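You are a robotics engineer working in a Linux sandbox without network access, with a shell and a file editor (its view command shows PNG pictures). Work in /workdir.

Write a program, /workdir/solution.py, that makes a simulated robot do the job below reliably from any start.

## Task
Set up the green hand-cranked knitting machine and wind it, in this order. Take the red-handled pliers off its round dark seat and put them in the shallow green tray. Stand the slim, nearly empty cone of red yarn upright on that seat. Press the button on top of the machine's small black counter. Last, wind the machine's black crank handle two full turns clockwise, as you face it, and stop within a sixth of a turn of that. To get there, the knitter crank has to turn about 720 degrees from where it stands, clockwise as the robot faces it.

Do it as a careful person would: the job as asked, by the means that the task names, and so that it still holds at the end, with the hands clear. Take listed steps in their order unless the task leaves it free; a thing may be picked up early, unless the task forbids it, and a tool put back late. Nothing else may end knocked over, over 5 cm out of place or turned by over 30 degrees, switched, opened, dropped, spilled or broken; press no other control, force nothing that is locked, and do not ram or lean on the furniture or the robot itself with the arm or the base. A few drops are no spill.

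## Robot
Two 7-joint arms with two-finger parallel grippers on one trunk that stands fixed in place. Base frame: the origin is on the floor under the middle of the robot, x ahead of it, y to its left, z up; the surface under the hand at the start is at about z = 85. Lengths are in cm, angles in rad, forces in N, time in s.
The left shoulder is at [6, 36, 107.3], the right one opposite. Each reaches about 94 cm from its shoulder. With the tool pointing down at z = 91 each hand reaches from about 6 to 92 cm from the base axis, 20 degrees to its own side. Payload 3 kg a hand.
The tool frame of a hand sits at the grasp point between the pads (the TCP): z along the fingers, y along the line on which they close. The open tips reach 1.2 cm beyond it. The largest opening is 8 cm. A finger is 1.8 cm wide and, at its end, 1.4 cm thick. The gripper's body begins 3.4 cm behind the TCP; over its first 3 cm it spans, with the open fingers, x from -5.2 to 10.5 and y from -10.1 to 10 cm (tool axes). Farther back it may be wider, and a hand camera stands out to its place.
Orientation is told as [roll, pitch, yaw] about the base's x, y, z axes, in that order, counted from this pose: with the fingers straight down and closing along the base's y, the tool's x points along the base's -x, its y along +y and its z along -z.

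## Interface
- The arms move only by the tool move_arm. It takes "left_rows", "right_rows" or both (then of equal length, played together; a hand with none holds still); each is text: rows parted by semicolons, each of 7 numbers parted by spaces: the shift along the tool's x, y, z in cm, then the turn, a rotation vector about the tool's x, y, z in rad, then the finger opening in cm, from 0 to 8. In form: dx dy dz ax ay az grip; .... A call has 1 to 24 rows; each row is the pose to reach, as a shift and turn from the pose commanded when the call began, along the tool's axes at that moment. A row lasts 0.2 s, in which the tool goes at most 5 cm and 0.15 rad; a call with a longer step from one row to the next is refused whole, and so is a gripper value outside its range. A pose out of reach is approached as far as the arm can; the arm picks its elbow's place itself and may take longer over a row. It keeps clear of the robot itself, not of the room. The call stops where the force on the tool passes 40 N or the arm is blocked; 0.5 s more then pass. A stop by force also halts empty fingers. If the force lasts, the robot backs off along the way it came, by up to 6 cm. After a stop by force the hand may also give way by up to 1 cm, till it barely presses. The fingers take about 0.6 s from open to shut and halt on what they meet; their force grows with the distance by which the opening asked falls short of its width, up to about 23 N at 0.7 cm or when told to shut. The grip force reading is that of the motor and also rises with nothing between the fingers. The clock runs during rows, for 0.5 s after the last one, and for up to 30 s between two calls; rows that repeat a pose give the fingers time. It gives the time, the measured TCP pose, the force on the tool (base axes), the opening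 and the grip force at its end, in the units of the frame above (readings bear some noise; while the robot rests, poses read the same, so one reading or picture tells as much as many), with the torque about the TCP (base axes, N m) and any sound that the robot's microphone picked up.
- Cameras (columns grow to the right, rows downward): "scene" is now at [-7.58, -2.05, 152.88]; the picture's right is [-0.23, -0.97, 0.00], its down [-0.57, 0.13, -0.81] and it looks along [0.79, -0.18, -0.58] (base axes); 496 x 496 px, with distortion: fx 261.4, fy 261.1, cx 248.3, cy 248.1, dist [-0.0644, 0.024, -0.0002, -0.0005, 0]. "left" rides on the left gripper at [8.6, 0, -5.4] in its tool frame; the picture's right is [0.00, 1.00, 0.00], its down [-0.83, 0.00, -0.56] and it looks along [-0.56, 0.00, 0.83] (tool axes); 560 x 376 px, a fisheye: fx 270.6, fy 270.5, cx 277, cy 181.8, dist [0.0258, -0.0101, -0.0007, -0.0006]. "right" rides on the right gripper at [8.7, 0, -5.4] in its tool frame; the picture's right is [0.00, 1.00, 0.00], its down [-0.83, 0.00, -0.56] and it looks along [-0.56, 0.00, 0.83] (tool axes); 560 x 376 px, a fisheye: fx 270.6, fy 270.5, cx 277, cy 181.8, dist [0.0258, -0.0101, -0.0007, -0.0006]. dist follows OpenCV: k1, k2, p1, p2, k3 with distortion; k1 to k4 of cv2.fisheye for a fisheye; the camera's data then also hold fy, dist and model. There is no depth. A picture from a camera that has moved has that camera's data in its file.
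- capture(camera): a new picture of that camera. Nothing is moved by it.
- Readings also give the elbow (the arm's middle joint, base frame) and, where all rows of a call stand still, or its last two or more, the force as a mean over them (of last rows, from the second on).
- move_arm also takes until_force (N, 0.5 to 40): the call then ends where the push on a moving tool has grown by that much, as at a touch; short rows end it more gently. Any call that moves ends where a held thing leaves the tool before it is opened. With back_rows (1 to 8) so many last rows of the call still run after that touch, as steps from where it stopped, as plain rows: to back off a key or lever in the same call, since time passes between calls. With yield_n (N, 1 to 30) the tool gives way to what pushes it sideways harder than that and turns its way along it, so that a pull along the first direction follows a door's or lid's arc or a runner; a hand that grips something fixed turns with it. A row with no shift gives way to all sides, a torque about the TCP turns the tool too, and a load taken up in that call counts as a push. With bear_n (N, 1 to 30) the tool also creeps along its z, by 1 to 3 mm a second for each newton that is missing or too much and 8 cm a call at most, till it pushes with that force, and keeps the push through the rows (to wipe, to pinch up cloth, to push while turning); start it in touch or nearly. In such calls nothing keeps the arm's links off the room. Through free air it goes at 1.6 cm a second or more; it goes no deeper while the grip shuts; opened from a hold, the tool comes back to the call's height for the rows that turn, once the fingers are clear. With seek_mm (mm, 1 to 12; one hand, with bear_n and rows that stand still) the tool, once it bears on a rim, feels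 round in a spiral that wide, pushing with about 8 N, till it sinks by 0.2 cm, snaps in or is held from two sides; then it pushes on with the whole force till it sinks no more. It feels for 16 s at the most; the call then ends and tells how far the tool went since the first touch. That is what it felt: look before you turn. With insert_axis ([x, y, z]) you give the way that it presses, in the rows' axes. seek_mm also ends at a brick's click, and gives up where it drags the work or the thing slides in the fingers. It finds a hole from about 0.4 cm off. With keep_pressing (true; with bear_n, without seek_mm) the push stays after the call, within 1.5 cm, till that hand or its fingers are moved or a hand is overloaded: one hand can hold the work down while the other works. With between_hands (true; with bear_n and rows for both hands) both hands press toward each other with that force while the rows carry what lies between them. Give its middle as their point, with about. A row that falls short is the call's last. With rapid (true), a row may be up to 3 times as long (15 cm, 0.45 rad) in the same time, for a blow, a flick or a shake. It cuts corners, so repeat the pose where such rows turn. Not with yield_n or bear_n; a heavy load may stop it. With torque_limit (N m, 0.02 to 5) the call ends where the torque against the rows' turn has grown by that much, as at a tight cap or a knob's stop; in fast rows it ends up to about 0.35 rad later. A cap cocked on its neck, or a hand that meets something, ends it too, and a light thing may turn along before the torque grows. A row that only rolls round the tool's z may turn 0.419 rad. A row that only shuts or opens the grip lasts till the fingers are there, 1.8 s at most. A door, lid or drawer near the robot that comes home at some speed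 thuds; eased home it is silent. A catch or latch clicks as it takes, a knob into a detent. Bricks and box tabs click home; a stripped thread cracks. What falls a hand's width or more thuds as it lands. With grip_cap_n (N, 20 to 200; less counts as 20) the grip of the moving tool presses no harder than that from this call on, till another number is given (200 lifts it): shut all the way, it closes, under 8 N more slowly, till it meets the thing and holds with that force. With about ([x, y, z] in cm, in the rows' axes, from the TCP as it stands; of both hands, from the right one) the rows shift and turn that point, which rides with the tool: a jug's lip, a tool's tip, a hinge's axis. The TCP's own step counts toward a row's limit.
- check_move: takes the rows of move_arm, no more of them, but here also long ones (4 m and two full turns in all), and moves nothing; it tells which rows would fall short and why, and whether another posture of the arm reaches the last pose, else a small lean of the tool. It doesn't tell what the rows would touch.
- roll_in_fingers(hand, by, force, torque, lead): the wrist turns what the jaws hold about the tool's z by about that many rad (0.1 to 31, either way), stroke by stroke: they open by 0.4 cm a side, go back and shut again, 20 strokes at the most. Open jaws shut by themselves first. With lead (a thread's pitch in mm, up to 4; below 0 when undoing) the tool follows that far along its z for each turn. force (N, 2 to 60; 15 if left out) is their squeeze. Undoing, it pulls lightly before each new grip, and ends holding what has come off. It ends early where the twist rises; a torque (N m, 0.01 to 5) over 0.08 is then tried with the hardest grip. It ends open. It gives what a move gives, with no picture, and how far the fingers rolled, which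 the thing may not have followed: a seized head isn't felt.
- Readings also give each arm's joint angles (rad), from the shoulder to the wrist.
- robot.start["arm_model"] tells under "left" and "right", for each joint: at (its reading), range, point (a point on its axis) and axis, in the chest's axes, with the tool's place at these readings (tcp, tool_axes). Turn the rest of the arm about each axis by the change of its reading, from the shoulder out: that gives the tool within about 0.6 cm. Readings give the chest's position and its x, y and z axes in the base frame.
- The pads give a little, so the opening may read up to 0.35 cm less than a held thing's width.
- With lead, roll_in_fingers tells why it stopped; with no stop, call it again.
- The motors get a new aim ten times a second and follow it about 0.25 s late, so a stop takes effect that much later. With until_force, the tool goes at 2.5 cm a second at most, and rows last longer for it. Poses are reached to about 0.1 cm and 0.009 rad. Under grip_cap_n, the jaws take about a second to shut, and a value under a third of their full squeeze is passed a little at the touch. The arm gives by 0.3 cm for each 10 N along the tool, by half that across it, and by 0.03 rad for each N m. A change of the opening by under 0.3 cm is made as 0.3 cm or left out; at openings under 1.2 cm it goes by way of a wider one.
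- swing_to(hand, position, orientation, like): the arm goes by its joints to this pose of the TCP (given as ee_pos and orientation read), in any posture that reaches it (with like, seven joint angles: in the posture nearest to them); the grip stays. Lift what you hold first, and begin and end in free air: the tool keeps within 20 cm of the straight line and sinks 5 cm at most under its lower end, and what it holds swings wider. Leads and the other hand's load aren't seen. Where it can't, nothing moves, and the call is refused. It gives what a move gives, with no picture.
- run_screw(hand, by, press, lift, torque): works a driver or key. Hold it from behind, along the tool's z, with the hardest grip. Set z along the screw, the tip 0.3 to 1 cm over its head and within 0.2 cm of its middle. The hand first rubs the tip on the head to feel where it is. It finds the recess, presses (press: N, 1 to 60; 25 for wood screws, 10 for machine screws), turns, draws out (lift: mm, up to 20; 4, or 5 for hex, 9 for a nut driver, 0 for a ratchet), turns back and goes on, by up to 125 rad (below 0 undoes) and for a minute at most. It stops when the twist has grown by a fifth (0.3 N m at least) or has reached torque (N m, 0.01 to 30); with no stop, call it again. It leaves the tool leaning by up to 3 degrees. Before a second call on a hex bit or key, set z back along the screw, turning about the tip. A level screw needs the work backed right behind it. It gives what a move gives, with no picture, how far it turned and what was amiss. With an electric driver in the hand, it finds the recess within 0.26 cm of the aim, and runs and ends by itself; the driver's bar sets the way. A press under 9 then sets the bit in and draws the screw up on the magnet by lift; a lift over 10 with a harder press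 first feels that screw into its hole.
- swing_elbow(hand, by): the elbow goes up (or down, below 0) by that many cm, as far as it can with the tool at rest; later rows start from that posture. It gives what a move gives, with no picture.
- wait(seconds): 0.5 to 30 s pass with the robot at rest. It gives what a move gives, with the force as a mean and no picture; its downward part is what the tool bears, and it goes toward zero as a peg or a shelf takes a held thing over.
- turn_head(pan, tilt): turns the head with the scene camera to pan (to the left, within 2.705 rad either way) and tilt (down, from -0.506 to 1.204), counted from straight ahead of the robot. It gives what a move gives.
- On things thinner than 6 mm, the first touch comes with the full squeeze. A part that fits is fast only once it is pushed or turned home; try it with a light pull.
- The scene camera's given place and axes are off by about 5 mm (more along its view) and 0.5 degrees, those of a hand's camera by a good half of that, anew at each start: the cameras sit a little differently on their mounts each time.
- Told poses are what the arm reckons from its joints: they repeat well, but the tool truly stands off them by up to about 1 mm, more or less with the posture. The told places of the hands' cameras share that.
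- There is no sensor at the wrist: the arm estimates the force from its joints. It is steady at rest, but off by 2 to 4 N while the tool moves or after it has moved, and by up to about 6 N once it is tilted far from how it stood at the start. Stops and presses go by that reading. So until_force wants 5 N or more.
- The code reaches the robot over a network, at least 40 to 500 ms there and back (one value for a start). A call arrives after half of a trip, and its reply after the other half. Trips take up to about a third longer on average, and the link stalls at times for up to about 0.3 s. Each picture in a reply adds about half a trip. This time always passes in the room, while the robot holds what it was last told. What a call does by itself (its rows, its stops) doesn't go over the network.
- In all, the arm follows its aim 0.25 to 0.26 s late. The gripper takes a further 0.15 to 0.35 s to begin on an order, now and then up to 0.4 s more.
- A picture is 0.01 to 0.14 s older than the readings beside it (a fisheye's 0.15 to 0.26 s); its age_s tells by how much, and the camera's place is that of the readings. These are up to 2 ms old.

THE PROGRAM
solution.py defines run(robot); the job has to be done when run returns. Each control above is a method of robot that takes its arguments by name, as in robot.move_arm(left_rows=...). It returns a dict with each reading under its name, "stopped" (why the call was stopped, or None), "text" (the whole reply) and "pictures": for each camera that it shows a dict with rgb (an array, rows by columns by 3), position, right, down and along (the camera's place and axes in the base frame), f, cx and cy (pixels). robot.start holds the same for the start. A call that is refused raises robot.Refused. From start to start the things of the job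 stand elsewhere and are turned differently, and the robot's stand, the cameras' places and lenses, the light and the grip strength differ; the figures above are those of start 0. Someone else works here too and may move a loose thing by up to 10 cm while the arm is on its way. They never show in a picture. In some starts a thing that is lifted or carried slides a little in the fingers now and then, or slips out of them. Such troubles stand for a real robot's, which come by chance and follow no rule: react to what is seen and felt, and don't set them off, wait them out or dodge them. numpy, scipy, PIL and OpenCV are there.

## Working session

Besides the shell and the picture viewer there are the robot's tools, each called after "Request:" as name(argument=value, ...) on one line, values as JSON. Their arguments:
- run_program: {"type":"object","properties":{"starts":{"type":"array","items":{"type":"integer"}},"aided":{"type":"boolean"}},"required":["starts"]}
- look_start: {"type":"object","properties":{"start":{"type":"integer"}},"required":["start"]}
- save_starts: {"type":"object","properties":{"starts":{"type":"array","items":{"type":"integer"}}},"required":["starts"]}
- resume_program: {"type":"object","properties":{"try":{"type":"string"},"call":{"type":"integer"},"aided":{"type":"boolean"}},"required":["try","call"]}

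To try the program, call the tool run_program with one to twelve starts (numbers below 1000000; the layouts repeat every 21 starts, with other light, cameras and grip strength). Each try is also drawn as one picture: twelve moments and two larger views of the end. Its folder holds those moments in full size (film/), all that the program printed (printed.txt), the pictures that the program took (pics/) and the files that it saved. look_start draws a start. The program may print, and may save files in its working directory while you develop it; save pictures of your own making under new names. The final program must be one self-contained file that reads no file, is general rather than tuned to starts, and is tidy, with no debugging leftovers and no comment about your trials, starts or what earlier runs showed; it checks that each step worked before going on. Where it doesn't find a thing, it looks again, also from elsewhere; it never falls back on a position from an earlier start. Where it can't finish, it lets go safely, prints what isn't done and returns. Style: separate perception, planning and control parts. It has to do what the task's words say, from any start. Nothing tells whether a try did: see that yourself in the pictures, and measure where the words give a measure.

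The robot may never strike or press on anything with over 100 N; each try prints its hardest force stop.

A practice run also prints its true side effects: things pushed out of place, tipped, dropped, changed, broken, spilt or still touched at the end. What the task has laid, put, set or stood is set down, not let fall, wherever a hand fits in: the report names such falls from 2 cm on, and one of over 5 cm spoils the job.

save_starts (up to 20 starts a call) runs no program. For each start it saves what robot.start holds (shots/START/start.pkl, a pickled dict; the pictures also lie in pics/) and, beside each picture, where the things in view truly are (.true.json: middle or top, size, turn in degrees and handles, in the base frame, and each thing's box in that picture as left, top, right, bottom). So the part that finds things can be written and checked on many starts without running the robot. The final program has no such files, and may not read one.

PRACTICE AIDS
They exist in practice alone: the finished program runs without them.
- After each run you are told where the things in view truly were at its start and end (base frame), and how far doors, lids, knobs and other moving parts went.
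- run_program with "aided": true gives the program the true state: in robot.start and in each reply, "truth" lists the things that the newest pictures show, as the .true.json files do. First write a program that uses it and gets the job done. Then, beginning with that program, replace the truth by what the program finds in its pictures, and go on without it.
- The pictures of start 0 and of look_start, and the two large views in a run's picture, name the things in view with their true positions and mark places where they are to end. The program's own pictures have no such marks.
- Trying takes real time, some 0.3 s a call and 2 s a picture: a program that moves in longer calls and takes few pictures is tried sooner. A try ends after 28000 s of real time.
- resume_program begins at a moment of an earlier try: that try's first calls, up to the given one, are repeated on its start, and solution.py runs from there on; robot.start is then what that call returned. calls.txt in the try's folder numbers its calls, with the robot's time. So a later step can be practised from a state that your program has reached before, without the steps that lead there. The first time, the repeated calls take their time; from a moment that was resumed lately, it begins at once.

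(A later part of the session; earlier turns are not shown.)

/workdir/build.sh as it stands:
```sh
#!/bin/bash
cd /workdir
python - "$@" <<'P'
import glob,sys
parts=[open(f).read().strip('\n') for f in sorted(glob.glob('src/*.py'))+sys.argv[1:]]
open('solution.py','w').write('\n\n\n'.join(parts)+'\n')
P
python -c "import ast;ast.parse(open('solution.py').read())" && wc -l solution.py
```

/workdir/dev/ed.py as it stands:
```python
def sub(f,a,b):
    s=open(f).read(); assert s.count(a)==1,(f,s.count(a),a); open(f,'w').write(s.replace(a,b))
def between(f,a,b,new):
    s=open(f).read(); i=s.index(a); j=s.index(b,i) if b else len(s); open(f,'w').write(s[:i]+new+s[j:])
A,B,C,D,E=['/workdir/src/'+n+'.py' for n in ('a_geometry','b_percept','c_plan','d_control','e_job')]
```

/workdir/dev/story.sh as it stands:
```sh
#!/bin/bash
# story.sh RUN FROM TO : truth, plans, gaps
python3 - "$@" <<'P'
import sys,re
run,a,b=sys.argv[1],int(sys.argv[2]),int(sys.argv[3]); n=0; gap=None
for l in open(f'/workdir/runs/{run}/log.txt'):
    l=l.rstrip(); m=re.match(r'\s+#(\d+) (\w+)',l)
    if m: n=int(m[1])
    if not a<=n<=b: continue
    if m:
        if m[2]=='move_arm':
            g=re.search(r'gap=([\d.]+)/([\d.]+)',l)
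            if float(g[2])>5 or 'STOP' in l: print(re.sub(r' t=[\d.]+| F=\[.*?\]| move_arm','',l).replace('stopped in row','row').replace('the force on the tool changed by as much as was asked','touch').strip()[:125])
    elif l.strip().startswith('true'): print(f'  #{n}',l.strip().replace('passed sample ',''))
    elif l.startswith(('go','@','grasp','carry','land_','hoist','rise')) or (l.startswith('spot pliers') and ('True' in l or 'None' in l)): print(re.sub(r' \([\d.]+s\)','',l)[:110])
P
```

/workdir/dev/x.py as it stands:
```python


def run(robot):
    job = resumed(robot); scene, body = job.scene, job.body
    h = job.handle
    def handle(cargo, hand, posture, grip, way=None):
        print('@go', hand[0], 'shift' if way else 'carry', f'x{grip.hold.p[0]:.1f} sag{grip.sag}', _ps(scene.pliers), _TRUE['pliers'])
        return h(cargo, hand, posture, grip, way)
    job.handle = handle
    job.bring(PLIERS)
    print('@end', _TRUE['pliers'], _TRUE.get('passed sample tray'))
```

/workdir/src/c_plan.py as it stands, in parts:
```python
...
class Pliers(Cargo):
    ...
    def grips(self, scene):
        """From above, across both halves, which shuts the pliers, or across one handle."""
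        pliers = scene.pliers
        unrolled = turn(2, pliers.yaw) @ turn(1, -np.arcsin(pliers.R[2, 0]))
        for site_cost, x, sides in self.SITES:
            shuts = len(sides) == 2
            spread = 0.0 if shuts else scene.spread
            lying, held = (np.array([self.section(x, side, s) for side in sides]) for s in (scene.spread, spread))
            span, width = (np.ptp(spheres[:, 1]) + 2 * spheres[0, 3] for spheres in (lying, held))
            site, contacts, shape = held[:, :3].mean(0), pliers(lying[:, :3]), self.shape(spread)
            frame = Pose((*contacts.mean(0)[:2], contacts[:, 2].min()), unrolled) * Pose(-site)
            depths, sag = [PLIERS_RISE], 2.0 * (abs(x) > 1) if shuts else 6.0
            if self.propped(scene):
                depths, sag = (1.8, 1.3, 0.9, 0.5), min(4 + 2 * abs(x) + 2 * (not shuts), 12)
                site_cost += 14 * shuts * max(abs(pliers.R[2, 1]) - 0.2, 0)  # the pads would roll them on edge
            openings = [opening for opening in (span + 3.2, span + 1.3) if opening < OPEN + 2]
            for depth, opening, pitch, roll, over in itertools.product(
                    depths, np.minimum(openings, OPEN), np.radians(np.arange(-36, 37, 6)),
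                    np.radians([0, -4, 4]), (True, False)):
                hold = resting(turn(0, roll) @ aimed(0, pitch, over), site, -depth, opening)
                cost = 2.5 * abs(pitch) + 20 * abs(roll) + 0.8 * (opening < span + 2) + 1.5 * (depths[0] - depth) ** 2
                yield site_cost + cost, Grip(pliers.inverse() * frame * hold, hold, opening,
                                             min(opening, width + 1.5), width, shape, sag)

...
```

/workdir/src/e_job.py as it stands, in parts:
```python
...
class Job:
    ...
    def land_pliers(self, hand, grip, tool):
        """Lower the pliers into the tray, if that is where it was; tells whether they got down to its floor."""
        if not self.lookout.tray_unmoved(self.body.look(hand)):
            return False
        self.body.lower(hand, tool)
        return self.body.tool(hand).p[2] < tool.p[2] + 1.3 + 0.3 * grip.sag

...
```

Request:
run_program(starts=[8,20,16,6,13,1], aided=true)

```text
start 8: the program crashed; ended at 19 s after 13 calls; force stops 0; side effects: none; picture: runs/034_start8/film.png
truly, at the start (base frame, cm): pliers middle [78.7, -20.3, 87.9], turned -79.0 degrees; passed sample tray top [43.7, 0.2, 85.4], turned -52.0 degrees; nearly empty cone middle [50.3, -23.1, 93.7], turned -64.0 degrees; knitter supply seat top [81.0, -20.0, 87.1], turned -90.0 degrees; knitter zero button middle [69.0, -33.5, 91.6], slid to -0.0 (shut 0.0, open 0.4); knitter crank middle [62.8, -47.0, 99.0], turned to 0.0 degrees (shut 0.0, open 360.0); wax ring middle [39.0, -32.8, 85.8], turned 90.0 degrees; passed sample tray middle [43.7, 0.2, 86.7], turned -52.0 degrees
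truly, at the end (base frame, cm): pliers middle [78.7, -20.3, 87.9], turned -79.0 degrees; passed sample tray top [43.7, 0.2, 85.4], turned -52.0 degrees; nearly empty cone middle [50.3, -23.1, 93.7], turned -64.0 degrees; knitter supply seat top [81.0, -20.0, 87.1], turned -90.0 degrees; knitter zero button middle [69.0, -33.5, 91.6], slid to -0.0 (shut 0.0, open 0.4); knitter crank middle [62.8, -47.0, 99.0], turned to 0.0 degrees (shut 0.0, open 360.0); knitter cam ring middle [82.0, -47.1, 110.3], turned to 0.0 degrees (shut 0.0, open 360.0); passed sample tray middle [43.7, 0.2, 86.7], turned -52.0 degrees; yarn cone middle [44.0, 72.0, 93.7], turned -99.0 degrees; wax ring middle [39.0, -32.8, 85.8], turned 90.0 degrees
truly, parts that move: knitter zero button slides from 0 (shut) to 4 (open) mm: -0 at the start, -0 to -0 on the way, -0 at the end; knitter crank turns from 0 (shut) to 360 (open) degrees: 0 at the start, 0 to 0 on the way, 0 at the end; hand winder platter turns from 0 (shut) to 360 (open) degrees: 0 at the start, 0 to 0 on the way, 0 at the end; hand winder crank turns from 0 (shut) to 360 (open) degrees: 0 at the start, 0 to 0 on the way, 0 at the end; guides drawer slides from 0 (shut) to 360 (open) mm: 0 at the start, 0 to 0 on the way, 0 at the end; knitter cam ring turns from 0 (shut) to 360 (open) degrees: 0 at the start, 0 to 0 on the way, 0 at the end
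Traceback (most recent call last):
  File "solution.py", line 2197, in run
    job.prepare(); job.bring(PLIERS)
                   ~~~~~~~~~^^^^^^^^
  File "solution.py", line 1845, in bring
    landed = plan is not None and self.handle(cargo, *plan)
                                  ~~~~~~~~~~~^^^^^^^^^^^^^^
  File "solution.py", line 2194, in handle
    count.append(('S' if way else 'C') + f'{grip.hold.p[0]:.0f}' + 'h' * (grip.width < 2 and not way) + (f'~{grip.sag:.0f}' if grip.sag else '')); print('go', count[-1], _TRUE['pliers'], _ps(scene.pliers), _TRUE['passed sample tray'] if 'passed sample tray' in _TRUE else '')
                                                                   ~~~~^~~~~~~~~~~~~~~~~~~~~~~~~~~~~~
TypeError: can't multiply sequence by non-int of type 'numpy.bool'

start 20: the program crashed; ended at 32 s after 16 calls; force stops 0; side effects: none; picture: runs/034_start20/film.png
truly, at the start (base frame, cm): pliers middle [85.1, 1.8, 87.9], turned -99.0 degrees; passed sample tray top [59.7, 15.2, 85.4], turned -4.0 degrees; nearly empty cone middle [66.4, -13.9, 93.7], turned -36.0 degrees; knitter supply seat top [86.0, 0.0, 87.1], turned -90.0 degrees; knitter zero button middle [74.0, -13.5, 91.6], slid to -0.0 (shut 0.0, open 0.4); knitter crank middle [67.8, -27.0, 99.0], turned to 0.0 degrees (shut 0.0, open 360.0); knitter cam ring middle [87.0, -27.2, 110.3], turned to 0.0 degrees (shut 0.0, open 360.0); passed sample tray middle [59.7, 15.2, 86.7], turned -4.0 degrees; wax ring middle [44.0, -13.5, 85.8], turned 90.0 degrees
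truly, at the end (base frame, cm): pliers middle [85.1, 1.8, 87.9], turned -99.0 degrees; passed sample tray top [59.7, 15.2, 85.4], turned -4.0 degrees; nearly empty cone middle [66.4, -13.9, 93.7], turned -36.0 degrees; knitter supply seat top [86.0, 0.0, 87.1], turned -90.0 degrees; knitter zero button middle [74.0, -13.5, 91.6], slid to -0.0 (shut 0.0, open 0.4); knitter crank middle [67.8, -27.0, 99.0], turned to 0.0 degrees (shut 0.0, open 360.0); knitter cam ring middle [87.0, -27.2, 110.3], turned to 0.0 degrees (shut 0.0, open 360.0); passed sample tray middle [59.7, 15.2, 86.7], turned -4.0 degrees; wax ring middle [44.0, -13.5, 85.8], turned 90.0 degrees; guides drawer middle [54.2, -15.0, 70.7], slid to 0.0 (shut 0.0, open 36.0)
truly, parts that move: knitter zero button slides from 0 (shut) to 4 (open) mm: -0 at the start, -0 to -0 on the way, -0 at the end; knitter crank turns from 0 (shut) to 360 (open) degrees: 0 at the start, 0 to 0 on the way, 0 at the end; knitter cam ring turns from 0 (shut) to 360 (open) degrees: 0 at the start, 0 to 0 on the way, 0 at the end; guides drawer slides from 0 (shut) to 360 (open) mm: 0 at the start, 0 to 0 on the way, 0 at the end; hand winder platter turns from 0 (shut) to 360 (open) degrees: 0 at the start, 0 to 0 on the way, 0 at the end; hand winder crank turns from 0 (shut) to 360 (open) degrees: 0 at the start, 0 to 0 on the way, 0 at the end
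Traceback (most recent call last):
  File "solution.py", line 2197, in run
    job.prepare(); job.bring(PLIERS)
                   ~~~~~~~~~^^^^^^^^
  File "solution.py", line 1845, in bring
    landed = plan is not None and self.handle(cargo, *plan)
                                  ~~~~~~~~~~~^^^^^^^^^^^^^^
  File "solution.py", line 2194, in handle
    count.append(('S' if way else 'C') + f'{grip.hold.p[0]:.0f}' + 'h' * (grip.width < 2 and not way) + (f'~{grip.sag:.0f}' if grip.sag else '')); print('go', count[-1], _TRUE['pliers'], _ps(scene.pliers), _TRUE['passed sample tray'] if 'passed sample tray' in _TRUE else '')
                                                                   ~~~~^~~~~~~~~~~~~~~~~~~~~~~~~~~~~~
TypeError: can't multiply sequence by non-int of type 'numpy.bool'

start 16: the program crashed; ended at 24 s after 15 calls; force stops 0; side effects: none; picture: runs/034_start16/film.png
truly, at the start (base frame, cm): pliers middle [86.8, -4.9, 87.9], turned 90.0 degrees; passed sample tray top [53.7, 26.3, 85.4], turned 96.0 degrees; nearly empty cone middle [56.7, -13.9, 93.7], turned 72.0 degrees; knitter supply seat top [86.0, -5.0, 87.1], turned -90.0 degrees; knitter zero button middle [74.0, -18.5, 91.6], slid to -0.0 (shut 0.0, open 0.4); knitter crank middle [67.8, -32.0, 99.0], turned to 0.0 degrees (shut 0.0, open 360.0); knitter cam ring middle [87.0, -32.1, 110.3], turned to 0.0 degrees (shut 0.0, open 360.0); wax ring middle [44.0, -6.4, 85.8], turned 90.0 degrees; passed sample tray middle [53.7, 26.3, 86.7], turned 96.0 degrees
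truly, at the end (base frame, cm): pliers middle [86.8, -4.9, 87.9], turned 90.0 degrees; passed sample tray top [53.7, 26.3, 85.4], turned 96.0 degrees; nearly empty cone middle [56.7, -13.9, 93.7], turned 72.0 degrees; knitter supply seat top [86.0, -5.0, 87.1], turned -90.0 degrees; knitter zero button middle [74.0, -18.5, 91.6], slid to -0.0 (shut 0.0, open 0.4); knitter crank middle [67.8, -32.0, 99.0], turned to 0.0 degrees (shut 0.0, open 360.0); knitter cam ring middle [87.0, -32.1, 110.3], turned to 0.0 degrees (shut 0.0, open 360.0); wax ring middle [44.0, -6.4, 85.8], turned 90.0 degrees; passed sample tray middle [53.7, 26.3, 86.7], turned 96.0 degrees; guides drawer middle [54.2, -20.0, 70.7], slid to 0.0 (shut 0.0, open 36.0)
truly, parts that move: knitter zero button slides from 0 (shut) to 4 (open) mm: -0 at the start, -0 to -0 on the way, -0 at the end; knitter crank turns from 0 (shut) to 360 (open) degrees: 0 at the start, 0 to 0 on the way, 0 at the end; knitter cam ring turns from 0 (shut) to 360 (open) degrees: 0 at the start, 0 to 0 on the way, 0 at the end; hand winder crank turns from 0 (shut) to 360 (open) degrees: 0 at the start, 0 to 0 on the way, 0 at the end; guides drawer slides from 0 (shut) to 360 (open) mm: 0 at the start, 0 to 0 on the way, 0 at the end; hand winder platter turns from 0 (shut) to 360 (open) degrees: 0 at the start, 0 to 0 on the way, 0 at the end
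Traceback (most recent call last):
  File "solution.py", line 2197, in run
    job.prepare(); job.bring(PLIERS)
                   ~~~~~~~~~^^^^^^^^
  File "solution.py", line 1845, in bring
    landed = plan is not None and self.handle(cargo, *plan)
                                  ~~~~~~~~~~~^^^^^^^^^^^^^^
  File "solution.py", line 2194, in handle
    count.append(('S' if way else 'C') + f'{grip.hold.p[0]:.0f}' + 'h' * (grip.width < 2 and not way) + (f'~{grip.sag:.0f}' if grip.sag else '')); print('go', count[-1], _TRUE['pliers'], _ps(scene.pliers), _TRUE['passed sample tray'] if 'passed sample tray' in _TRUE else '')
                                                                   ~~~~^~~~~~~~~~~~~~~~~~~~~~~~~~~~~~
TypeError: can't multiply sequence by non-int of type 'numpy.bool'

start 6: the program crashed; ended at 21 s after 15 calls; force stops 0; side effects: none; picture: runs/034_start6/film.png
truly, at the start (base frame, cm): pliers middle [79.7, -1.1, 87.9], turned 105.0 degrees; passed sample tray top [46.3, 16.1, 85.4], turned 88.0 degrees; nearly empty cone middle [60.8, -6.8, 93.7], turned 94.0 degrees; knitter supply seat top [81.0, 0.0, 87.1], turned -90.0 degrees; knitter zero button middle [69.0, -13.5, 91.6], slid to -0.0 (shut 0.0, open 0.4); knitter crank middle [62.8, -27.0, 99.0], turned to 0.0 degrees (shut 0.0, open 360.0); knitter cam ring middle [82.0, -27.2, 110.3], turned to 0.0 degrees (shut 0.0, open 360.0); passed sample tray middle [46.3, 16.1, 86.7], turned 88.0 degrees; wax ring middle [39.0, -24.8, 85.8], turned 90.0 degrees
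truly, at the end (base frame, cm): pliers middle [79.7, -1.1, 87.9], turned 105.0 degrees; passed sample tray top [46.3, 16.1, 85.4], turned 88.0 degrees; nearly empty cone middle [60.8, -6.8, 93.7], turned 94.0 degrees; knitter supply seat top [81.0, 0.0, 87.1], turned -90.0 degrees; knitter zero button middle [69.0, -13.5, 91.6], slid to -0.0 (shut 0.0, open 0.4); knitter crank middle [62.8, -27.0, 99.0], turned to 0.0 degrees (shut 0.0, open 360.0); knitter cam ring middle [82.0, -27.2, 110.3], turned to 0.0 degrees (shut 0.0, open 360.0); passed sample tray middle [46.3, 16.1, 86.7], turned 88.0 degrees
truly, parts that move: knitter zero button slides from 0 (shut) to 4 (open) mm: -0 at the start, -0 to -0 on the way, -0 at the end; knitter crank turns from 0 (shut) to 360 (open) degrees: 0 at the start, 0 to 0 on the way, 0 at the end; knitter cam ring turns from 0 (shut) to 360 (open) degrees: 0 at the start, 0 to 0 on the way, 0 at the end; hand winder crank turns from 0 (shut) to 360 (open) degrees: 0 at the start, 0 to 0 on the way, 0 at the end; hand winder platter turns from 0 (shut) to 360 (open) degrees: 0 at the start, 0 to 0 on the way, 0 at the end; guides drawer slides from 0 (shut) to 360 (open) mm: 0 at the start, 0 to 0 on the way, 0 at the end
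Traceback (most recent call last):
  File "solution.py", line 2197, in run
    job.prepare(); job.bring(PLIERS)
                   ~~~~~~~~~^^^^^^^^
  File "solution.py", line 1845, in bring
    landed = plan is not None and self.handle(cargo, *plan)
                                  ~~~~~~~~~~~^^^^^^^^^^^^^^
  File "solution.py", line 2194, in handle
    count.append(('S' if way else 'C') + f'{grip.hold.p[0]:.0f}' + 'h' * (grip.width < 2 and not way) + (f'~{grip.sag:.0f}' if grip.sag else '')); print('go', count[-1], _TRUE['pliers'], _ps(scene.pliers), _TRUE['passed sample tray'] if 'passed sample tray' in _TRUE else '')
                                                                   ~~~~^~~~~~~~~~~~~~~~~~~~~~~~~~~~~~
TypeError: can't multiply sequence by non-int of type 'numpy.bool'

start 13: the program crashed; ended at 24 s after 14 calls; force stops 0; side effects: none; picture: runs/034_start13/film.png
truly, at the start (base frame, cm): pliers middle [80.7, 11.8, 87.9], turned -88.0 degrees; passed sample tray top [44.5, 34.2, 85.4], turned 66.0 degrees; nearly empty cone middle [48.4, -9.0, 93.7], turned -117.0 degrees; knitter supply seat top [81.0, 10.0, 87.1], turned -90.0 degrees; knitter zero button middle [69.0, -3.5, 91.6], slid to -0.0 (shut 0.0, open 0.4); knitter crank middle [62.8, -17.0, 99.0], turned to 0.0 degrees (shut 0.0, open 360.0); passed sample tray middle [44.5, 34.2, 86.7], turned 66.0 degrees; knitter cam ring middle [82.0, -17.1, 110.3], turned to 0.0 degrees (shut 0.0, open 360.0); wax ring middle [39.0, -15.1, 85.8], turned 90.0 degrees; hand winder platter middle [68.0, 60.5, 98.7], turned to 0.0 degrees (shut 0.0, open 360.0)
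truly, at the end (base frame, cm): pliers middle [80.7, 11.8, 87.9], turned -88.0 degrees; passed sample tray top [44.5, 34.2, 85.4], turned 66.0 degrees; nearly empty cone middle [48.4, -9.0, 93.7], turned -117.0 degrees; knitter supply seat top [81.0, 10.0, 87.1], turned -90.0 degrees; knitter zero button middle [69.0, -3.5, 91.6], slid to -0.0 (shut 0.0, open 0.4); knitter crank middle [62.8, -17.0, 99.0], turned to 0.0 degrees (shut 0.0, open 360.0); knitter cam ring middle [82.0, -17.1, 110.3], turned to 0.0 degrees (shut 0.0, open 360.0); passed sample tray middle [44.5, 34.2, 86.7], turned 66.0 degrees
truly, parts that move: knitter zero button slides from 0 (shut) to 4 (open) mm: -0 at the start, -0 to -0 on the way, -0 at the end; knitter crank turns from 0 (shut) to 360 (open) degrees: 0 at the start, 0 to 0 on the way, 0 at the end; knitter cam ring turns from 0 (shut) to 360 (open) degrees: 0 at the start, 0 to 0 on the way, 0 at the end; hand winder platter turns from 0 (shut) to 360 (open) degrees: 0 at the start, 0 to 0 on the way, 0 at the end; hand winder crank turns from 0 (shut) to 360 (open) degrees: 0 at the start, 0 to 0 on the way, 0 at the end; guides drawer slides from 0 (shut) to 360 (open) mm: 0 at the start, 0 to 0 on the way, 0 at the end
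Traceback (most recent call last):
  File "solution.py", line 2197, in run
    job.prepare(); job.bring(PLIERS)
                   ~~~~~~~~~^^^^^^^^
  File "solution.py", line 1845, in bring
    landed = plan is not None and self.handle(cargo, *plan)
                                  ~~~~~~~~~~~^^^^^^^^^^^^^^
  File "solution.py", line 2194, in handle
    count.append(('S' if way else 'C') + f'{grip.hold.p[0]:.0f}' + 'h' * (grip.width < 2 and not way) + (f'~{grip.sag:.0f}' if grip.sag else '')); print('go', count[-1], _TRUE['pliers'], _ps(scene.pliers), _TRUE['passed sample tray'] if 'passed sample tray' in _TRUE else '')
                                                                   ~~~~^~~~~~~~~~~~~~~~~~~~~~~~~~~~~~
TypeError: can't multiply sequence by non-int of type 'numpy.bool'

start 1: the program crashed; ended at 27 s after 15 calls; force stops 0; side effects: none; picture: runs/034_start1/film.png
truly, at the start (base frame, cm): pliers middle [92.3, 9.8, 87.9], turned -138.0 degrees; passed sample tray top [71.8, 32.0, 85.4], turned -88.0 degrees; nearly empty cone middle [58.5, -5.0, 93.7], turned -87.0 degrees; knitter supply seat top [91.0, 10.0, 87.1], turned -90.0 degrees; knitter zero button middle [79.0, -3.5, 91.6], slid to -0.0 (shut 0.0, open 0.4); knitter crank middle [72.8, -17.0, 99.0], turned to 0.0 degrees (shut 0.0, open 360.0); knitter cam ring middle [92.0, -17.2, 110.3], turned to 0.0 degrees (shut 0.0, open 360.0); wax ring middle [49.0, 3.2, 85.8], turned 90.0 degrees; passed sample tray middle [71.8, 32.0, 86.7], turned -88.0 degrees
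truly, at the end (base frame, cm): pliers middle [92.3, 9.8, 87.9], turned -138.0 degrees; passed sample tray top [71.8, 32.0, 85.4], turned -88.0 degrees; nearly empty cone middle [58.5, -5.0, 93.7], turned -87.0 degrees; knitter supply seat top [91.0, 10.0, 87.1], turned -90.0 degrees; knitter zero button middle [79.0, -3.5, 91.6], slid to -0.0 (shut 0.0, open 0.4); knitter crank middle [72.8, -17.0, 99.0], turned to 0.0 degrees (shut 0.0, open 360.0); knitter cam ring middle [92.0, -17.2, 110.3], turned to 0.0 degrees (shut 0.0, open 360.0); passed sample tray middle [71.8, 32.0, 86.7], turned -88.0 degrees; wax ring middle [49.0, 3.2, 85.8], turned 90.0 degrees; guides drawer middle [59.2, -5.0, 70.7], slid to 0.0 (shut 0.0, open 36.0)
truly, parts that move: knitter zero button slides from 0 (shut) to 4 (open) mm: -0 at the start, -0 to -0 on the way, -0 at the end; knitter crank turns from 0 (shut) to 360 (open) degrees: 0 at the start, 0 to 0 on the way, 0 at the end; knitter cam ring turns from 0 (shut) to 360 (open) degrees: 0 at the start, 0 to 0 on the way, 0 at the end; guides drawer slides from 0 (shut) to 360 (open) mm: 0 at the start, 0 to 0 on the way, 0 at the end; hand winder platter turns from 0 (shut) to 360 (open) degrees: 0 at the start, 0 to 0 on the way, 0 at the end; hand winder crank turns from 0 (shut) to 360 (open) degrees: 0 at the start, 0 to 0 on the way, 0 at the end
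Traceback (most recent call last):
  File "solution.py", line 2197, in run
    job.prepare(); job.bring(PLIERS)
                   ~~~~~~~~~^^^^^^^^
  File "solution.py", line 1845, in bring
    landed = plan is not None and self.handle(cargo, *plan)
                                  ~~~~~~~~~~~^^^^^^^^^^^^^^
  File "solution.py", line 2194, in handle
    count.append(('S' if way else 'C') + f'{grip.hold.p[0]:.0f}' + 'h' * (grip.width < 2 and not way) + (f'~{grip.sag:.0f}' if grip.sag else '')); print('go', count[-1], _TRUE['pliers'], _ps(scene.pliers), _TRUE['passed sample tray'] if 'passed sample tray' in _TRUE else '')
                                                                   ~~~~^~~~~~~~~~~~~~~~~~~~~~~~~~~~~~
TypeError: can't multiply sequence by non-int of type 'numpy.bool'
```

```bash
cd /workdir && sed -i "s/'h' \* (grip.width < 2 and not way)/('h' if grip.width < 2 and not way else '')/" dev/rim.py && grep -n "grip.width < 2" dev/rim.py | cut -c1-200 && ./build.sh dev/dbg.py dev/rim.py
```

```text
9:        count.append(('S' if way else 'C') + f'{grip.hold.p[0]:.0f}' + ('h' if grip.width < 2 and not way else '') + (f'~{grip.sag:.0f}' if grip.sag else '')); print('go', count[-1], _TRUE['pliers']
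2227 solution.py
```

Request:
run_program(starts=[8,20,16,6,13,1], aided=true)

```text
start 8: the program ran to its end; ended at 498 s after 299 calls; force stops 0; side effects: none; picture: runs/035_start8/film.png
truly, at the start (base frame, cm): pliers middle [78.7, -20.3, 87.9], turned -79.0 degrees; passed sample tray top [43.7, 0.2, 85.4], turned -52.0 degrees; nearly empty cone middle [50.3, -23.1, 93.7], turned -64.0 degrees; knitter supply seat top [81.0, -20.0, 87.1], turned -90.0 degrees; knitter zero button middle [69.0, -33.5, 91.6], slid to -0.0 (shut 0.0, open 0.4); knitter crank middle [62.8, -47.0, 99.0], turned to 0.0 degrees (shut 0.0, open 360.0); wax ring middle [39.0, -32.8, 85.8], turned 90.0 degrees; passed sample tray middle [43.7, 0.2, 86.7], turned -52.0 degrees
truly, at the end (base frame, cm): pliers middle [43.0, -2.2, 86.2], turned -11.0 degrees; passed sample tray top [42.1, -1.8, 85.4], turned -38.0 degrees; nearly empty cone middle [50.3, -23.1, 93.7], turned -64.0 degrees; knitter supply seat top [81.0, -20.0, 87.1], turned -90.0 degrees; knitter zero button middle [69.0, -33.5, 91.6], slid to -0.0 (shut 0.0, open 0.4); knitter crank middle [62.8, -47.0, 99.0], turned to 0.0 degrees (shut 0.0, open 360.0); yarn cone middle [44.0, 72.0, 93.7], turned -99.0 degrees
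truly, parts that move: knitter zero button slides from 0 (shut) to 4 (open) mm: -0 at the start, -0 to -0 on the way, -0 at the end; knitter crank turns from 0 (shut) to 360 (open) degrees: 0 at the start, 0 to 0 on the way, 0 at the end; hand winder platter turns from 0 (shut) to 360 (open) degrees: 0 at the start, 0 to 0 on the way, 0 at the end; hand winder crank turns from 0 (shut) to 360 (open) degrees: 0 at the start, 0 to 0 on the way, 0 at the end; guides drawer slides from 0 (shut) to 360 (open) mm: 0 at the start, 0 to 0 on the way, 0 at the end; knitter cam ring turns from 0 (shut) to 360 (open) degrees: 0 at the start, 0 to 0 on the way, 0 at the end
@n52 at [-6. -1.  3.] t15 tray 0.2/0 | !grasp @ok C-1h~8 C-3h~12 t1 tray 0.9/0 | @n115 at [-6.  3.  3.] t15 tray 0.1/0 | @ok C-3h~12 t1 tray 0.1/1 | @n160 at [-7. -1.  4.] t32 tray 0.6/1 | !grasp @ok C-1h~8 C0~4 t1 tray 0.2/0 | @n227 at [-6. -9.  3.] t60 tray 0.3/1 | !rise #258 LOST | !rise !carry @ok C-1h~8 C0 t1 tray 3.2/11 |

start 20: the program ran to its end; ended at 608 s after 304 calls; force stops 0; side effects: none; picture: runs/035_start20/film.png
truly, at the start (base frame, cm): pliers middle [85.1, 1.8, 87.9], turned -99.0 degrees; passed sample tray top [59.7, 15.2, 85.4], turned -4.0 degrees; nearly empty cone middle [66.4, -13.9, 93.7], turned -36.0 degrees; knitter supply seat top [86.0, 0.0, 87.1], turned -90.0 degrees; knitter zero button middle [74.0, -13.5, 91.6], slid to -0.0 (shut 0.0, open 0.4); knitter crank middle [67.8, -27.0, 99.0], turned to 0.0 degrees (shut 0.0, open 360.0); knitter cam ring middle [87.0, -27.2, 110.3], turned to 0.0 degrees (shut 0.0, open 360.0); passed sample tray middle [59.7, 15.2, 86.7], turned -4.0 degrees; wax ring middle [44.0, -13.5, 85.8], turned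 90.0 degrees
truly, at the end (base frame, cm): pliers middle [60.3, 14.1, 86.2], turned -24.0 degrees; passed sample tray top [59.9, 16.0, 85.4], turned -15.0 degrees; nearly empty cone middle [66.4, -13.9, 93.7], turned -36.0 degrees; knitter supply seat top [86.0, 0.0, 87.1], turned -90.0 degrees; knitter zero button middle [74.0, -13.5, 91.6], slid to -0.0 (shut 0.0, open 0.4); knitter crank middle [67.8, -27.0, 99.0], turned to 0.0 degrees (shut 0.0, open 360.0)
truly, parts that move: knitter zero button slides from 0 (shut) to 4 (open) mm: -0 at the start, -0 to -0 on the way, -0 at the end; knitter crank turns from 0 (shut) to 360 (open) degrees: 0 at the start, 0 to 0 on the way, 0 at the end; knitter cam ring turns from 0 (shut) to 360 (open) degrees: 0 at the start, 0 to 0 on the way, 0 at the end; guides drawer slides from 0 (shut) to 360 (open) mm: 0 at the start, 0 to 0 on the way, 0 at the end; hand winder platter turns from 0 (shut) to 360 (open) degrees: 0 at the start, 0 to 0 on the way, 0 at the end; hand winder crank turns from 0 (shut) to 360 (open) degrees: 0 at the start, 0 to 0 on the way, 0 at the end
@n68 at [-8.  4.  4.] t30 tray 0.1/0 | @ok C-1h~8 C-3h~12 t1 tray 0.3/1 | #130 LOST | @n134 at [-1.  1.  1.] t1 tray 0.3/1 | @ok C0 t1 tray 0.2/0 | @n180 at [-6.  1.  3.] t39 tray 0.2/0 | @ok C-1h~8 C-3h~12 t1 tray 1.9/11 | @n247 at [-11.   9.   2.] t46 tray 0.2/1 | #264 LOST | !carry !rise @ok C-1h~8 C-1h~8 t1 tray 0.2/1 |

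start 16: the program ran to its end; ended at 493 s after 302 calls; force stops 0; side effects: none; picture: runs/035_start16/film.png
truly, at the start (base frame, cm): pliers middle [86.8, -4.9, 87.9], turned 90.0 degrees; passed sample tray top [53.7, 26.3, 85.4], turned 96.0 degrees; nearly empty cone middle [56.7, -13.9, 93.7], turned 72.0 degrees; knitter supply seat top [86.0, -5.0, 87.1], turned -90.0 degrees; knitter zero button middle [74.0, -18.5, 91.6], slid to -0.0 (shut 0.0, open 0.4); knitter crank middle [67.8, -32.0, 99.0], turned to 0.0 degrees (shut 0.0, open 360.0); knitter cam ring middle [87.0, -32.1, 110.3], turned to 0.0 degrees (shut 0.0, open 360.0); wax ring middle [44.0, -6.4, 85.8], turned 90.0 degrees; passed sample tray middle [53.7, 26.3, 86.7], turned 96.0 degrees
truly, at the end (base frame, cm): pliers middle [50.9, 30.2, 86.2], turned 112.0 degrees; passed sample tray top [51.2, 29.3, 85.4], turned 86.0 degrees; nearly empty cone middle [56.7, -13.9, 93.7], turned 72.0 degrees; knitter supply seat top [86.0, -5.0, 87.1], turned -90.0 degrees; knitter zero button middle [74.0, -18.5, 91.6], slid to -0.0 (shut 0.0, open 0.4); knitter crank middle [67.8, -32.0, 99.0], turned to 0.0 degrees (shut 0.0, open 360.0)
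truly, parts that move: knitter zero button slides from 0 (shut) to 4 (open) mm: -0 at the start, -0 to -0 on the way, -0 at the end; knitter crank turns from 0 (shut) to 360 (open) degrees: 0 at the start, 0 to 0 on the way, 0 at the end; knitter cam ring turns from 0 (shut) to 360 (open) degrees: 0 at the start, 0 to 0 on the way, 0 at the end; hand winder crank turns from 0 (shut) to 360 (open) degrees: 0 at the start, 0 to 0 on the way, 0 at the end; guides drawer slides from 0 (shut) to 360 (open) mm: 0 at the start, 0 to 0 on the way, 0 at the end; hand winder platter turns from 0 (shut) to 360 (open) degrees: 0 at the start, 0 to 0 on the way, 0 at the end
#22 LOST | @n66 at [-5. -4.  3.] t25 tray 0.1/0 | !grasp @ok C-5h~12 C-0h~8 S7 t1 tray 0.3/1 | @n149 at [-15.  -6.   2.] t49 tray 0.1/1 | @ok C-3h~12 C0~4 t1 tray 1.0/4 | @n214 at [ -7. -11.   1.] t1 tray 2.0/6 | @ok C-3h~6 t1 tray 0.2/0 | @n256 at [-13.  -3.   4.] t23 tray 0.7/1 | @ok C-4~12 C-2~8 t1 tray 1.6/3 |

start 6: the program ran to its end; ended at 410 s after 262 calls; force stops 0; side effects: none; picture: runs/035_start6/film.png
truly, at the start (base frame, cm): pliers middle [79.7, -1.1, 87.9], turned 105.0 degrees; passed sample tray top [46.3, 16.1, 85.4], turned 88.0 degrees; nearly empty cone middle [60.8, -6.8, 93.7], turned 94.0 degrees; knitter supply seat top [81.0, 0.0, 87.1], turned -90.0 degrees; knitter zero button middle [69.0, -13.5, 91.6], slid to -0.0 (shut 0.0, open 0.4); knitter crank middle [62.8, -27.0, 99.0], turned to 0.0 degrees (shut 0.0, open 360.0); knitter cam ring middle [82.0, -27.2, 110.3], turned to 0.0 degrees (shut 0.0, open 360.0); passed sample tray middle [46.3, 16.1, 86.7], turned 88.0 degrees; wax ring middle [39.0, -24.8, 85.8], turned 90.0 degrees
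truly, at the end (base frame, cm): pliers middle [47.0, 16.4, 86.2], turned -66.0 degrees; passed sample tray top [46.9, 16.9, 85.4], turned 88.0 degrees; nearly empty cone middle [60.8, -6.8, 93.7], turned 94.0 degrees; knitter supply seat top [81.0, 0.0, 87.1], turned -90.0 degrees; knitter zero button middle [69.0, -13.5, 91.6], slid to -0.0 (shut 0.0, open 0.4); knitter crank middle [62.8, -27.0, 99.0], turned to 0.0 degrees (shut 0.0, open 360.0); hand winder crank middle [56.7, 50.5, 90.2], turned to 0.0 degrees (shut 0.0, open 360.0); hand winder platter middle [68.0, 50.5, 98.7], turned to 0.0 degrees (shut 0.0, open 360.0)
truly, parts that move: knitter zero button slides from 0 (shut) to 4 (open) mm: -0 at the start, -0 to -0 on the way, -0 at the end; knitter crank turns from 0 (shut) to 360 (open) degrees: 0 at the start, 0 to 0 on the way, 0 at the end; knitter cam ring turns from 0 (shut) to 360 (open) degrees: 0 at the start, 0 to 0 on the way, 0 at the end; hand winder crank turns from 0 (shut) to 360 (open) degrees: 0 at the start, 0 to 0 on the way, 0 at the end; hand winder platter turns from 0 (shut) to 360 (open) degrees: 0 at the start, 0 to 0 on the way, 0 at the end; guides drawer slides from 0 (shut) to 360 (open) mm: 0 at the start, 0 to 0 on the way, 0 at the end
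#47 LOST | @n51 at [ 1. -1.  1.] t1 tray 0.0/0 | @ok C0 t1 tray 0.1/0 | #89 LOST | @n93 at [ 0. -2.  1.] t1 tray 0.0/0 | @ok C0 t1 tray 0.1/0 | @n135 at [ -2. -10.   3.] t23 tray 0.3/0 | @ok C-6h~12 t1 tray 0.2/0 | @n178 at [ 0. -4.  3.] t21 tray 0.1/0 | @ok C-4~12 C-4~12 S7 C0 t1 tray 1.3/0 |

start 13: the program ran to its end; ended at 466 s after 241 calls; force stops 0; side effects: none; picture: runs/035_start13/film.png
truly, at the start (base frame, cm): pliers middle [80.7, 11.8, 87.9], turned -88.0 degrees; passed sample tray top [44.5, 34.2, 85.4], turned 66.0 degrees; nearly empty cone middle [48.4, -9.0, 93.7], turned -117.0 degrees; knitter supply seat top [81.0, 10.0, 87.1], turned -90.0 degrees; knitter zero button middle [69.0, -3.5, 91.6], slid to -0.0 (shut 0.0, open 0.4); knitter crank middle [62.8, -17.0, 99.0], turned to 0.0 degrees (shut 0.0, open 360.0); passed sample tray middle [44.5, 34.2, 86.7], turned 66.0 degrees; knitter cam ring middle [82.0, -17.1, 110.3], turned to 0.0 degrees (shut 0.0, open 360.0); wax ring middle [39.0, -15.1, 85.8], turned 90.0 degrees; hand winder platter middle [68.0, 60.5, 98.7], turned to 0.0 degrees (shut 0.0, open 360.0)
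truly, at the end (base frame, cm): pliers middle [42.7, 33.7, 86.2], turned 80.0 degrees; passed sample tray top [41.8, 33.5, 85.4], turned 58.0 degrees; nearly empty cone middle [48.4, -9.0, 93.7], turned -117.0 degrees; knitter supply seat top [81.0, 10.0, 87.1], turned -90.0 degrees; knitter zero button middle [69.0, -3.5, 91.6], slid to -0.0 (shut 0.0, open 0.4); knitter crank middle [62.8, -17.0, 99.0], turned to 0.0 degrees (shut 0.0, open 360.0); hand winder crank middle [56.7, 60.5, 90.2], turned to 0.0 degrees (shut 0.0, open 360.0)
truly, parts that move: knitter zero button slides from 0 (shut) to 4 (open) mm: -0 at the start, -0 to -0 on the way, -0 at the end; knitter crank turns from 0 (shut) to 360 (open) degrees: 0 at the start, 0 to 0 on the way, 0 at the end; knitter cam ring turns from 0 (shut) to 360 (open) degrees: 0 at the start, 0 to 0 on the way, 0 at the end; hand winder platter turns from 0 (shut) to 360 (open) degrees: 0 at the start, 0 to 0 on the way, 0 at the end; hand winder crank turns from 0 (shut) to 360 (open) degrees: 0 at the start, 0 to 0 on the way, 0 at the end; guides drawer slides from 0 (shut) to 360 (open) mm: 0 at the start, 0 to 0 on the way, 0 at the end
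@n51 at [-4. -3.  3.] t15 tray 0.1/0 | @ok C0~4 t1 tray 0.2/0 | @n95 at [ -8. -10.   3.] t22 tray 0.3/1 | @ok C0~4 t1 tray 0.4/0 | @n138 at [-3. -6.  4.] t23 tray 0.2/0 | @ok C0~4 t1 tray 0.3/1 | @n182 at [ -2. -10.   2.] t64 tray 0.6/1 | @ok C-5h~12 C-3h~12 t1 tray 3.1/7 |

start 1: the program ran to its end; ended at 439 s after 241 calls; force stops 0; side effects: none; picture: runs/035_start1/film.png
truly, at the start (base frame, cm): pliers middle [92.3, 9.8, 87.9], turned -138.0 degrees; passed sample tray top [71.8, 32.0, 85.4], turned -88.0 degrees; nearly empty cone middle [58.5, -5.0, 93.7], turned -87.0 degrees; knitter supply seat top [91.0, 10.0, 87.1], turned -90.0 degrees; knitter zero button middle [79.0, -3.5, 91.6], slid to -0.0 (shut 0.0, open 0.4); knitter crank middle [72.8, -17.0, 99.0], turned to 0.0 degrees (shut 0.0, open 360.0); knitter cam ring middle [92.0, -17.2, 110.3], turned to 0.0 degrees (shut 0.0, open 360.0); wax ring middle [49.0, 3.2, 85.8], turned 90.0 degrees; passed sample tray middle [71.8, 32.0, 86.7], turned -88.0 degrees
truly, at the end (base frame, cm): pliers middle [69.4, 31.1, 86.2], turned -104.0 degrees; passed sample tray top [70.7, 31.6, 85.4], turned -78.0 degrees; nearly empty cone middle [58.5, -5.0, 93.7], turned -87.0 degrees; knitter supply seat top [91.0, 10.0, 87.1], turned -90.0 degrees; knitter zero button middle [79.0, -3.5, 91.6], slid to -0.0 (shut 0.0, open 0.4); knitter crank middle [72.8, -17.0, 99.0], turned to 0.0 degrees (shut 0.0, open 360.0)
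truly, parts that move: knitter zero button slides from 0 (shut) to 4 (open) mm: -0 at the start, -0 to -0 on the way, -0 at the end; knitter crank turns from 0 (shut) to 360 (open) degrees: 0 at the start, 0 to 0 on the way, 0 at the end; knitter cam ring turns from 0 (shut) to 360 (open) degrees: 0 at the start, 0 to 0 on the way, 0 at the end; guides drawer slides from 0 (shut) to 360 (open) mm: 0 at the start, 0 to 0 on the way, 0 at the end; hand winder platter turns from 0 (shut) to 360 (open) degrees: 0 at the start, 0 to 0 on the way, 0 at the end; hand winder crank turns from 0 (shut) to 360 (open) degrees: 0 at the start, 0 to 0 on the way, 0 at the end
@n65 at [-13.  -3.   3.] t21 tray 0.1/0 | @ok C-4~12 t1 tray 0.4/1 | @n106 at [-12.   1.   3.] t29 tray 0.6/2 | @ok C-4~12 C-3h~12 t11 tray 2.1/10 | @n165 at [-7. -5.  4.] t1 tray 0.1/0 | @ok C-5h~6 t1 tray 0.3/0 | @n211 at [-7. -4.  4.] t2 tray 0.1/1 | @ok C0~4 t1 tray 0.0/0 |
```

```bash
cd /workdir && f() { dev/story.sh $1 $2 $3 | grep -v 'spot pliers' | sed 's/rpy//; s/  */ /g; s/\.0,/,/g; s/; the commanded.*//' | cut -c1-118; echo; }; f 035_start6 180 232; f 035_start16 68 135; f 035_start8 230 275; f 035_start1 108 160
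```

```text
@n178 at [ 0. -4. 3.] t21 tray 0.1/0
go C-4~12 ([50.2, 16.6, 88.3], -40, 21) [50.93 17.26 88.04] [ 16. -12. -40.] ([46, 16, 86.7], 88, 
#194 l n=2 p=[48.32, 19.47, 86.83] o=[-0.002, -0.094, -0.683] gap=4.22/40.5
grasp left pliers -> True
 #198 true pliers [50.7, 17.1, 88.2] -41.0 21
 #198 true tray [46.5, 16.6, 86.7] 87.0 0
go C-4~12 ([50.7, 17.1, 88.2], -41, 21) [51.37 17.7 88.05] [ 9. -12. -41.] ([46.5, 16.6, 86.7], 87, 
#212 l n=2 p=[48.83, 20.04, 87.05] o=[-0.002, -0.1, -0.705] gap=3.65/41.3
grasp left pliers -> True
 #216 true pliers [51.2, 17.8, 88.3] -42.0 22
 #216 true tray [46.9, 16.9, 86.7] 87.0 0
go S7 ([51.2, 17.8, 88.3], -42, 22) [52.01 18.39 87.7 ] [ 3. -14. -43.] ([46.9, 16.9, 86.7], 87, 0)
#227 l n=18 p=[56.62, 14.06, 89.74] o=[-0.103, 0.001, -0.742] gap=2.5/39.5
#228 l n=2 p=[56.62, 14.06, 89.74] o=[-0.103, 0.001, -0.742] gap=2.5/39.6
grasp left pliers -> True
#229 l n=24 p=[75.16, 18.46, 94.65] o=[-0.153, 0.202, -0.152] gap=2.48/39.9
#230 l n=3 p=[77.97, 19.21, 94.83] o=[-0.162, 0.237, -0.052] gap=2.48/40.1
#231 l n=8 p=[77.94, 19.29, 87.16] o=[-0.162, 0.237, -0.052] gap=2.48/39.7
#232 l n=12 p=[78, 19.28, 86.78] o=[-0.161, 0.237, -0.052] gap=2.48/39.1 STOP row 5 (left hand): touch

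@n66 at [-5. -4. 3.] t25 tray 0.1/0
go C-5h~12 ([58.2, 22.3, 88.1], -47, 25) [58.76 23.08 87.99] [ 26. -8. -46.] ([53.8, 26.5, 86.7], 96,
#81 l n=5 p=[56.82, 27.87, 87.81] o=[0, -0.134, -0.813] gap=1.38/12.0
#82 l n=2 p=[56.86, 27.87, 87.8] o=[0.002, -0.134, -0.815] gap=1.33/42.1
grasp left pliers -> True
#83 l n=11 p=[56.84, 27.86, 103.27] o=[0.002, -0.131, -0.813] gap=1.33/42.4
#84 l n=4 p=[53.32, 32.29, 103.38] o=[-0.002, -0.005, -1.002] gap=1.33/42.0
 #85 true pliers [52.7, 24.9, 102.4] -33.0 22
 #85 true tray [53.9, 26.5, 86.7] 96.0 0
#86 l n=16 p=[53.34, 32.25, 89.35] o=[-0.005, 0.002, -1.008] gap=1.33/42.0 STOP row 16 (left hand): touch
#87 l n=21 p=[53.31, 32.28, 89.24] o=[0.003, 0, -1.009] gap=1.33/42.0 STOP row 3 (left hand): touch
land_pliers left -> True
carry left pliers -> True
 #91 true pliers [52.8, 25.1, 87.7] -35.0 21
 #91 true tray [53.7, 26.5, 86.7] 96.0 0
go C-0h~8 ([52.8, 25.1, 87.7], -35, 21) [53.83 26.63 86.76] [-21. 7. -47.] ([53.7, 26.5, 86.7], 96, 
#103 l n=11 p=[51.82, 25.22, 87.45] o=[0.005, 0.124, -0.826] gap=1.47/18.2
#104 l n=2 p=[51.83, 25.22, 87.45] o=[0.007, 0.126, -0.826] gap=1.44/43.4
grasp left pliers -> True
#105 l n=8 p=[51.84, 25.31, 99.43] o=[0.004, 0.126, -0.826] gap=1.48/43.3
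#106 l n=6 p=[52.35, 25.9, 99.32] o=[0.003, -0.004, -1.16] gap=1.48/42.5
 #107 true pliers [53.6, 25, 99.6] -75.0 22
 #107 true tray [53.8, 26.2, 86.7] 95.0 0
#108 l n=12 p=[52.28, 25.88, 88.75] o=[-0.002, -0.004, -1.169] gap=1.47/43.0 STOP row 12 (left hand): touch
#109 l n=18 p=[52.27, 25.82, 88.19] o=[0.002, 0.002, -1.169] gap=1.47/42.5 STOP row 6 (left hand): touch
#110 l n=15 p=[52.32, 25.79, 88.16] o=[0.005, 0.002, -1.164] gap=1.45/43.2 STOP row 3 (left hand): touch
land_pliers left -> True
carry left pliers -> True
 #114 true pliers [53.4, 24.8, 87.4] -76.0 11
 #114 true tray [54, 26.2, 86.7] 96.0 0
go S7 ([53.4, 24.8, 87.4], -76, 11) [54.84 25.4 87.57] [ 8. -7. -86.] ([54, 26.2, 86.7], 96, 0)
#127 l n=2 p=[55.22, 18.89, 88.65] o=[-0.052, 0, 1.623] gap=0.0/30.5
grasp left pliers -> False
#128 l n=6 p=[54.91, 18.94, 100.67] o=[-0.052, -0.002, 1.623] gap=0.0/31.1
 #130 true pliers [54, 25.6, 86.2] -86.0 1
 #130 true tray [53.8, 26.2, 86.7] 95.0 0
@ok C-5h~12 C-0h~8 S7 t1 tray 0.3/1

@n227 at [-6. -9. 3.] t60 tray 0.3/1
go C-1h~8 ([55.3, 1.7, 87.9], -42, 60) [55.24 1.53 88.79] [-66. 2. -46.] ([44.8, 0, 86.7], -49, 0
#243 l n=11 p=[54.39, 1.89, 90.18] o=[-0.003, 0.028, -0.784] gap=1.42/10.3
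#244 l n=2 p=[54.39, 1.89, 90.18] o=[-0.003, 0.028, -0.784] gap=1.39/23.0
grasp left pliers -> True
#245 l n=7 p=[54.38, 1.93, 99.31] o=[-0.005, 0.028, -0.784] gap=1.39/22.8
#246 l n=6 p=[44.02, -1.06, 99.31] o=[-0.002, 0.001, -0.389] gap=1.39/23.2
 #247 true pliers [45, -0.9, 97.1] -25.0 59
#248 l n=12 p=[44.11, -0.99, 91.55] o=[0.002, -0.007, -0.382] gap=1.39/23.1 STOP row 9 (left hand): touch
#249 l n=24 p=[44.1, -0.99, 91.5] o=[0, -0.005, -0.38] gap=1.39/22.9 STOP row 3 (left hand): touch
land_pliers left -> False
#250 l n=5 p=[44.14, -0.99, 102.03] o=[0, -0.005, -0.38] gap=1.39/23.4
rise left 10.5 -> None
 #251 true pliers [45.1, -0.8, 99.8] -24.0 58
 #251 true tray [43.3, -0.7, 86.7] -44.0 0
#252 l n=2 p=[44.13, -1.02, 99.29] o=[0, -0.007, -0.381] gap=1.39/23.0
#253 l n=8 p=[42.85, -1.86, 99.31] o=[-0.004, 0.003, -0.316] gap=1.39/23.0
 #254 true pliers [43.8, -1.6, 97.1] -20.0 58
#255 l n=12 p=[42.89, -1.77, 92.24] o=[0.007, -0.002, -0.309] gap=1.32/23.0 STOP row 9 (left hand): touch
#256 l n=24 p=[42.91, -1.77, 91.61] o=[0.004, 0.003, -0.309] gap=1.29/23.4 STOP row 5 (left hand): touch
#257 l n=24 p=[42.91, -1.78, 91.61] o=[0.004, 0.003, -0.309] gap=1.29/23.3 STOP row 3 (left hand): touch
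land_pliers left -> False
#258 l n=5 p=[42.89, -1.79, 96.24] o=[0.004, 0.003, -0.309] gap=0.0/0.0 STOP row 3 (left hand): the held thing left th
rise left 10.39 -> None
 #259 true pliers [43.2, -2.6, 86.2] -19.0 1
 #259 true tray [42.1, -1.7, 86.7] -38.0 0
carry left pliers -> False
go C0 ([43.2, -2.6, 86.2], -19, 1) [43.49 -2.04 86.2 ] [ 0. 0. -19.] ([42.1, -1.7, 86.7], -38, 0)

@n106 at [-12. 1. 3.] t29 tray 0.6/2
go C-4~12 ([71.5, 20.1, 88.4], -144, 29) [72.45 19.54 87.28] [ -21. 15. -146.] ([72.2, 32.5, 86.7], -8
#119 l n=2 p=[74.45, 21.28, 88.16] o=[0.003, -0.049, -2.517] gap=3.92/36.6
grasp left pliers -> True
 #123 true pliers [71.6, 19.3, 88.2] -147.0 41
 #123 true tray [70.1, 31.6, 86.7] -76.0 0
go C-3h~12 ([71.6, 19.3, 88.2], -147, 41) [71.96 18.93 87.34] [ -43. 16. -148.] ([70.1, 31.6, 86.7], -
#135 l n=11 p=[73.69, 21.6, 89.77] o=[-0.002, 0.035, 0.56] gap=1.44/14.9
#136 l n=2 p=[73.7, 21.58, 89.79] o=[0.004, 0.033, 0.564] gap=1.43/37.0
grasp left pliers -> True
#137 l n=11 p=[73.63, 21.65, 105.88] o=[0.002, 0.031, 0.56] gap=1.41/36.7
#138 l n=12 p=[68.1, 34.37, 103.46] o=[0.007, 0.316, 1.346] gap=1.41/36.7
 #139 true pliers [68.1, 30.9, 102.8] -106.0 39
#140 l n=16 p=[68.14, 34.47, 88.03] o=[-0.007, 0.314, 1.351] gap=1.33/36.9 STOP row 16 (left hand): touch
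#141 l n=14 p=[68.19, 34.43, 87.95] o=[-0.012, 0.311, 1.346] gap=1.33/36.8 STOP row 4 (left hand): touch
land_pliers left -> True
carry left pliers -> True
 #145 true pliers [68.2, 30.9, 87.5] -107.0 11
 #145 true tray [70.3, 31.6, 86.7] -77.0 0
@ok C-4~12 C-3h~12 t11 tray 2.1/10
#160 l n=2 p=[69.33, 30.45, 86.75] o=[0, 0.122, 1.19] gap=4.88/35.3
grasp left pliers -> True
```

```bash
cd /workdir && cat > /tmp/e.py <<'P'
exec(open('/workdir/dev/ed.py').read())
sub(E,'tool.p[2] + 1.3 + 0.3 * grip.sag','tool.p[2] + 1.3 + grip.sag / 2')
sub(C,'''                site_cost += 14 * shuts * max(abs(pliers.R[2, 1]) - 0.2, 0)  # the pads would roll them on edge
''','''                if shuts:  # between the pads, leaning pliers tend to roll on edge
                    site_cost += 14 * max(abs(pliers.R[2, 1]) - 0.2, 0) + 0.8 * abs(x)
''')
P
python /tmp/e.py && ./build.sh dev/dbg.py dev/res.py dev/x.py
```

```text
2207 solution.py
```

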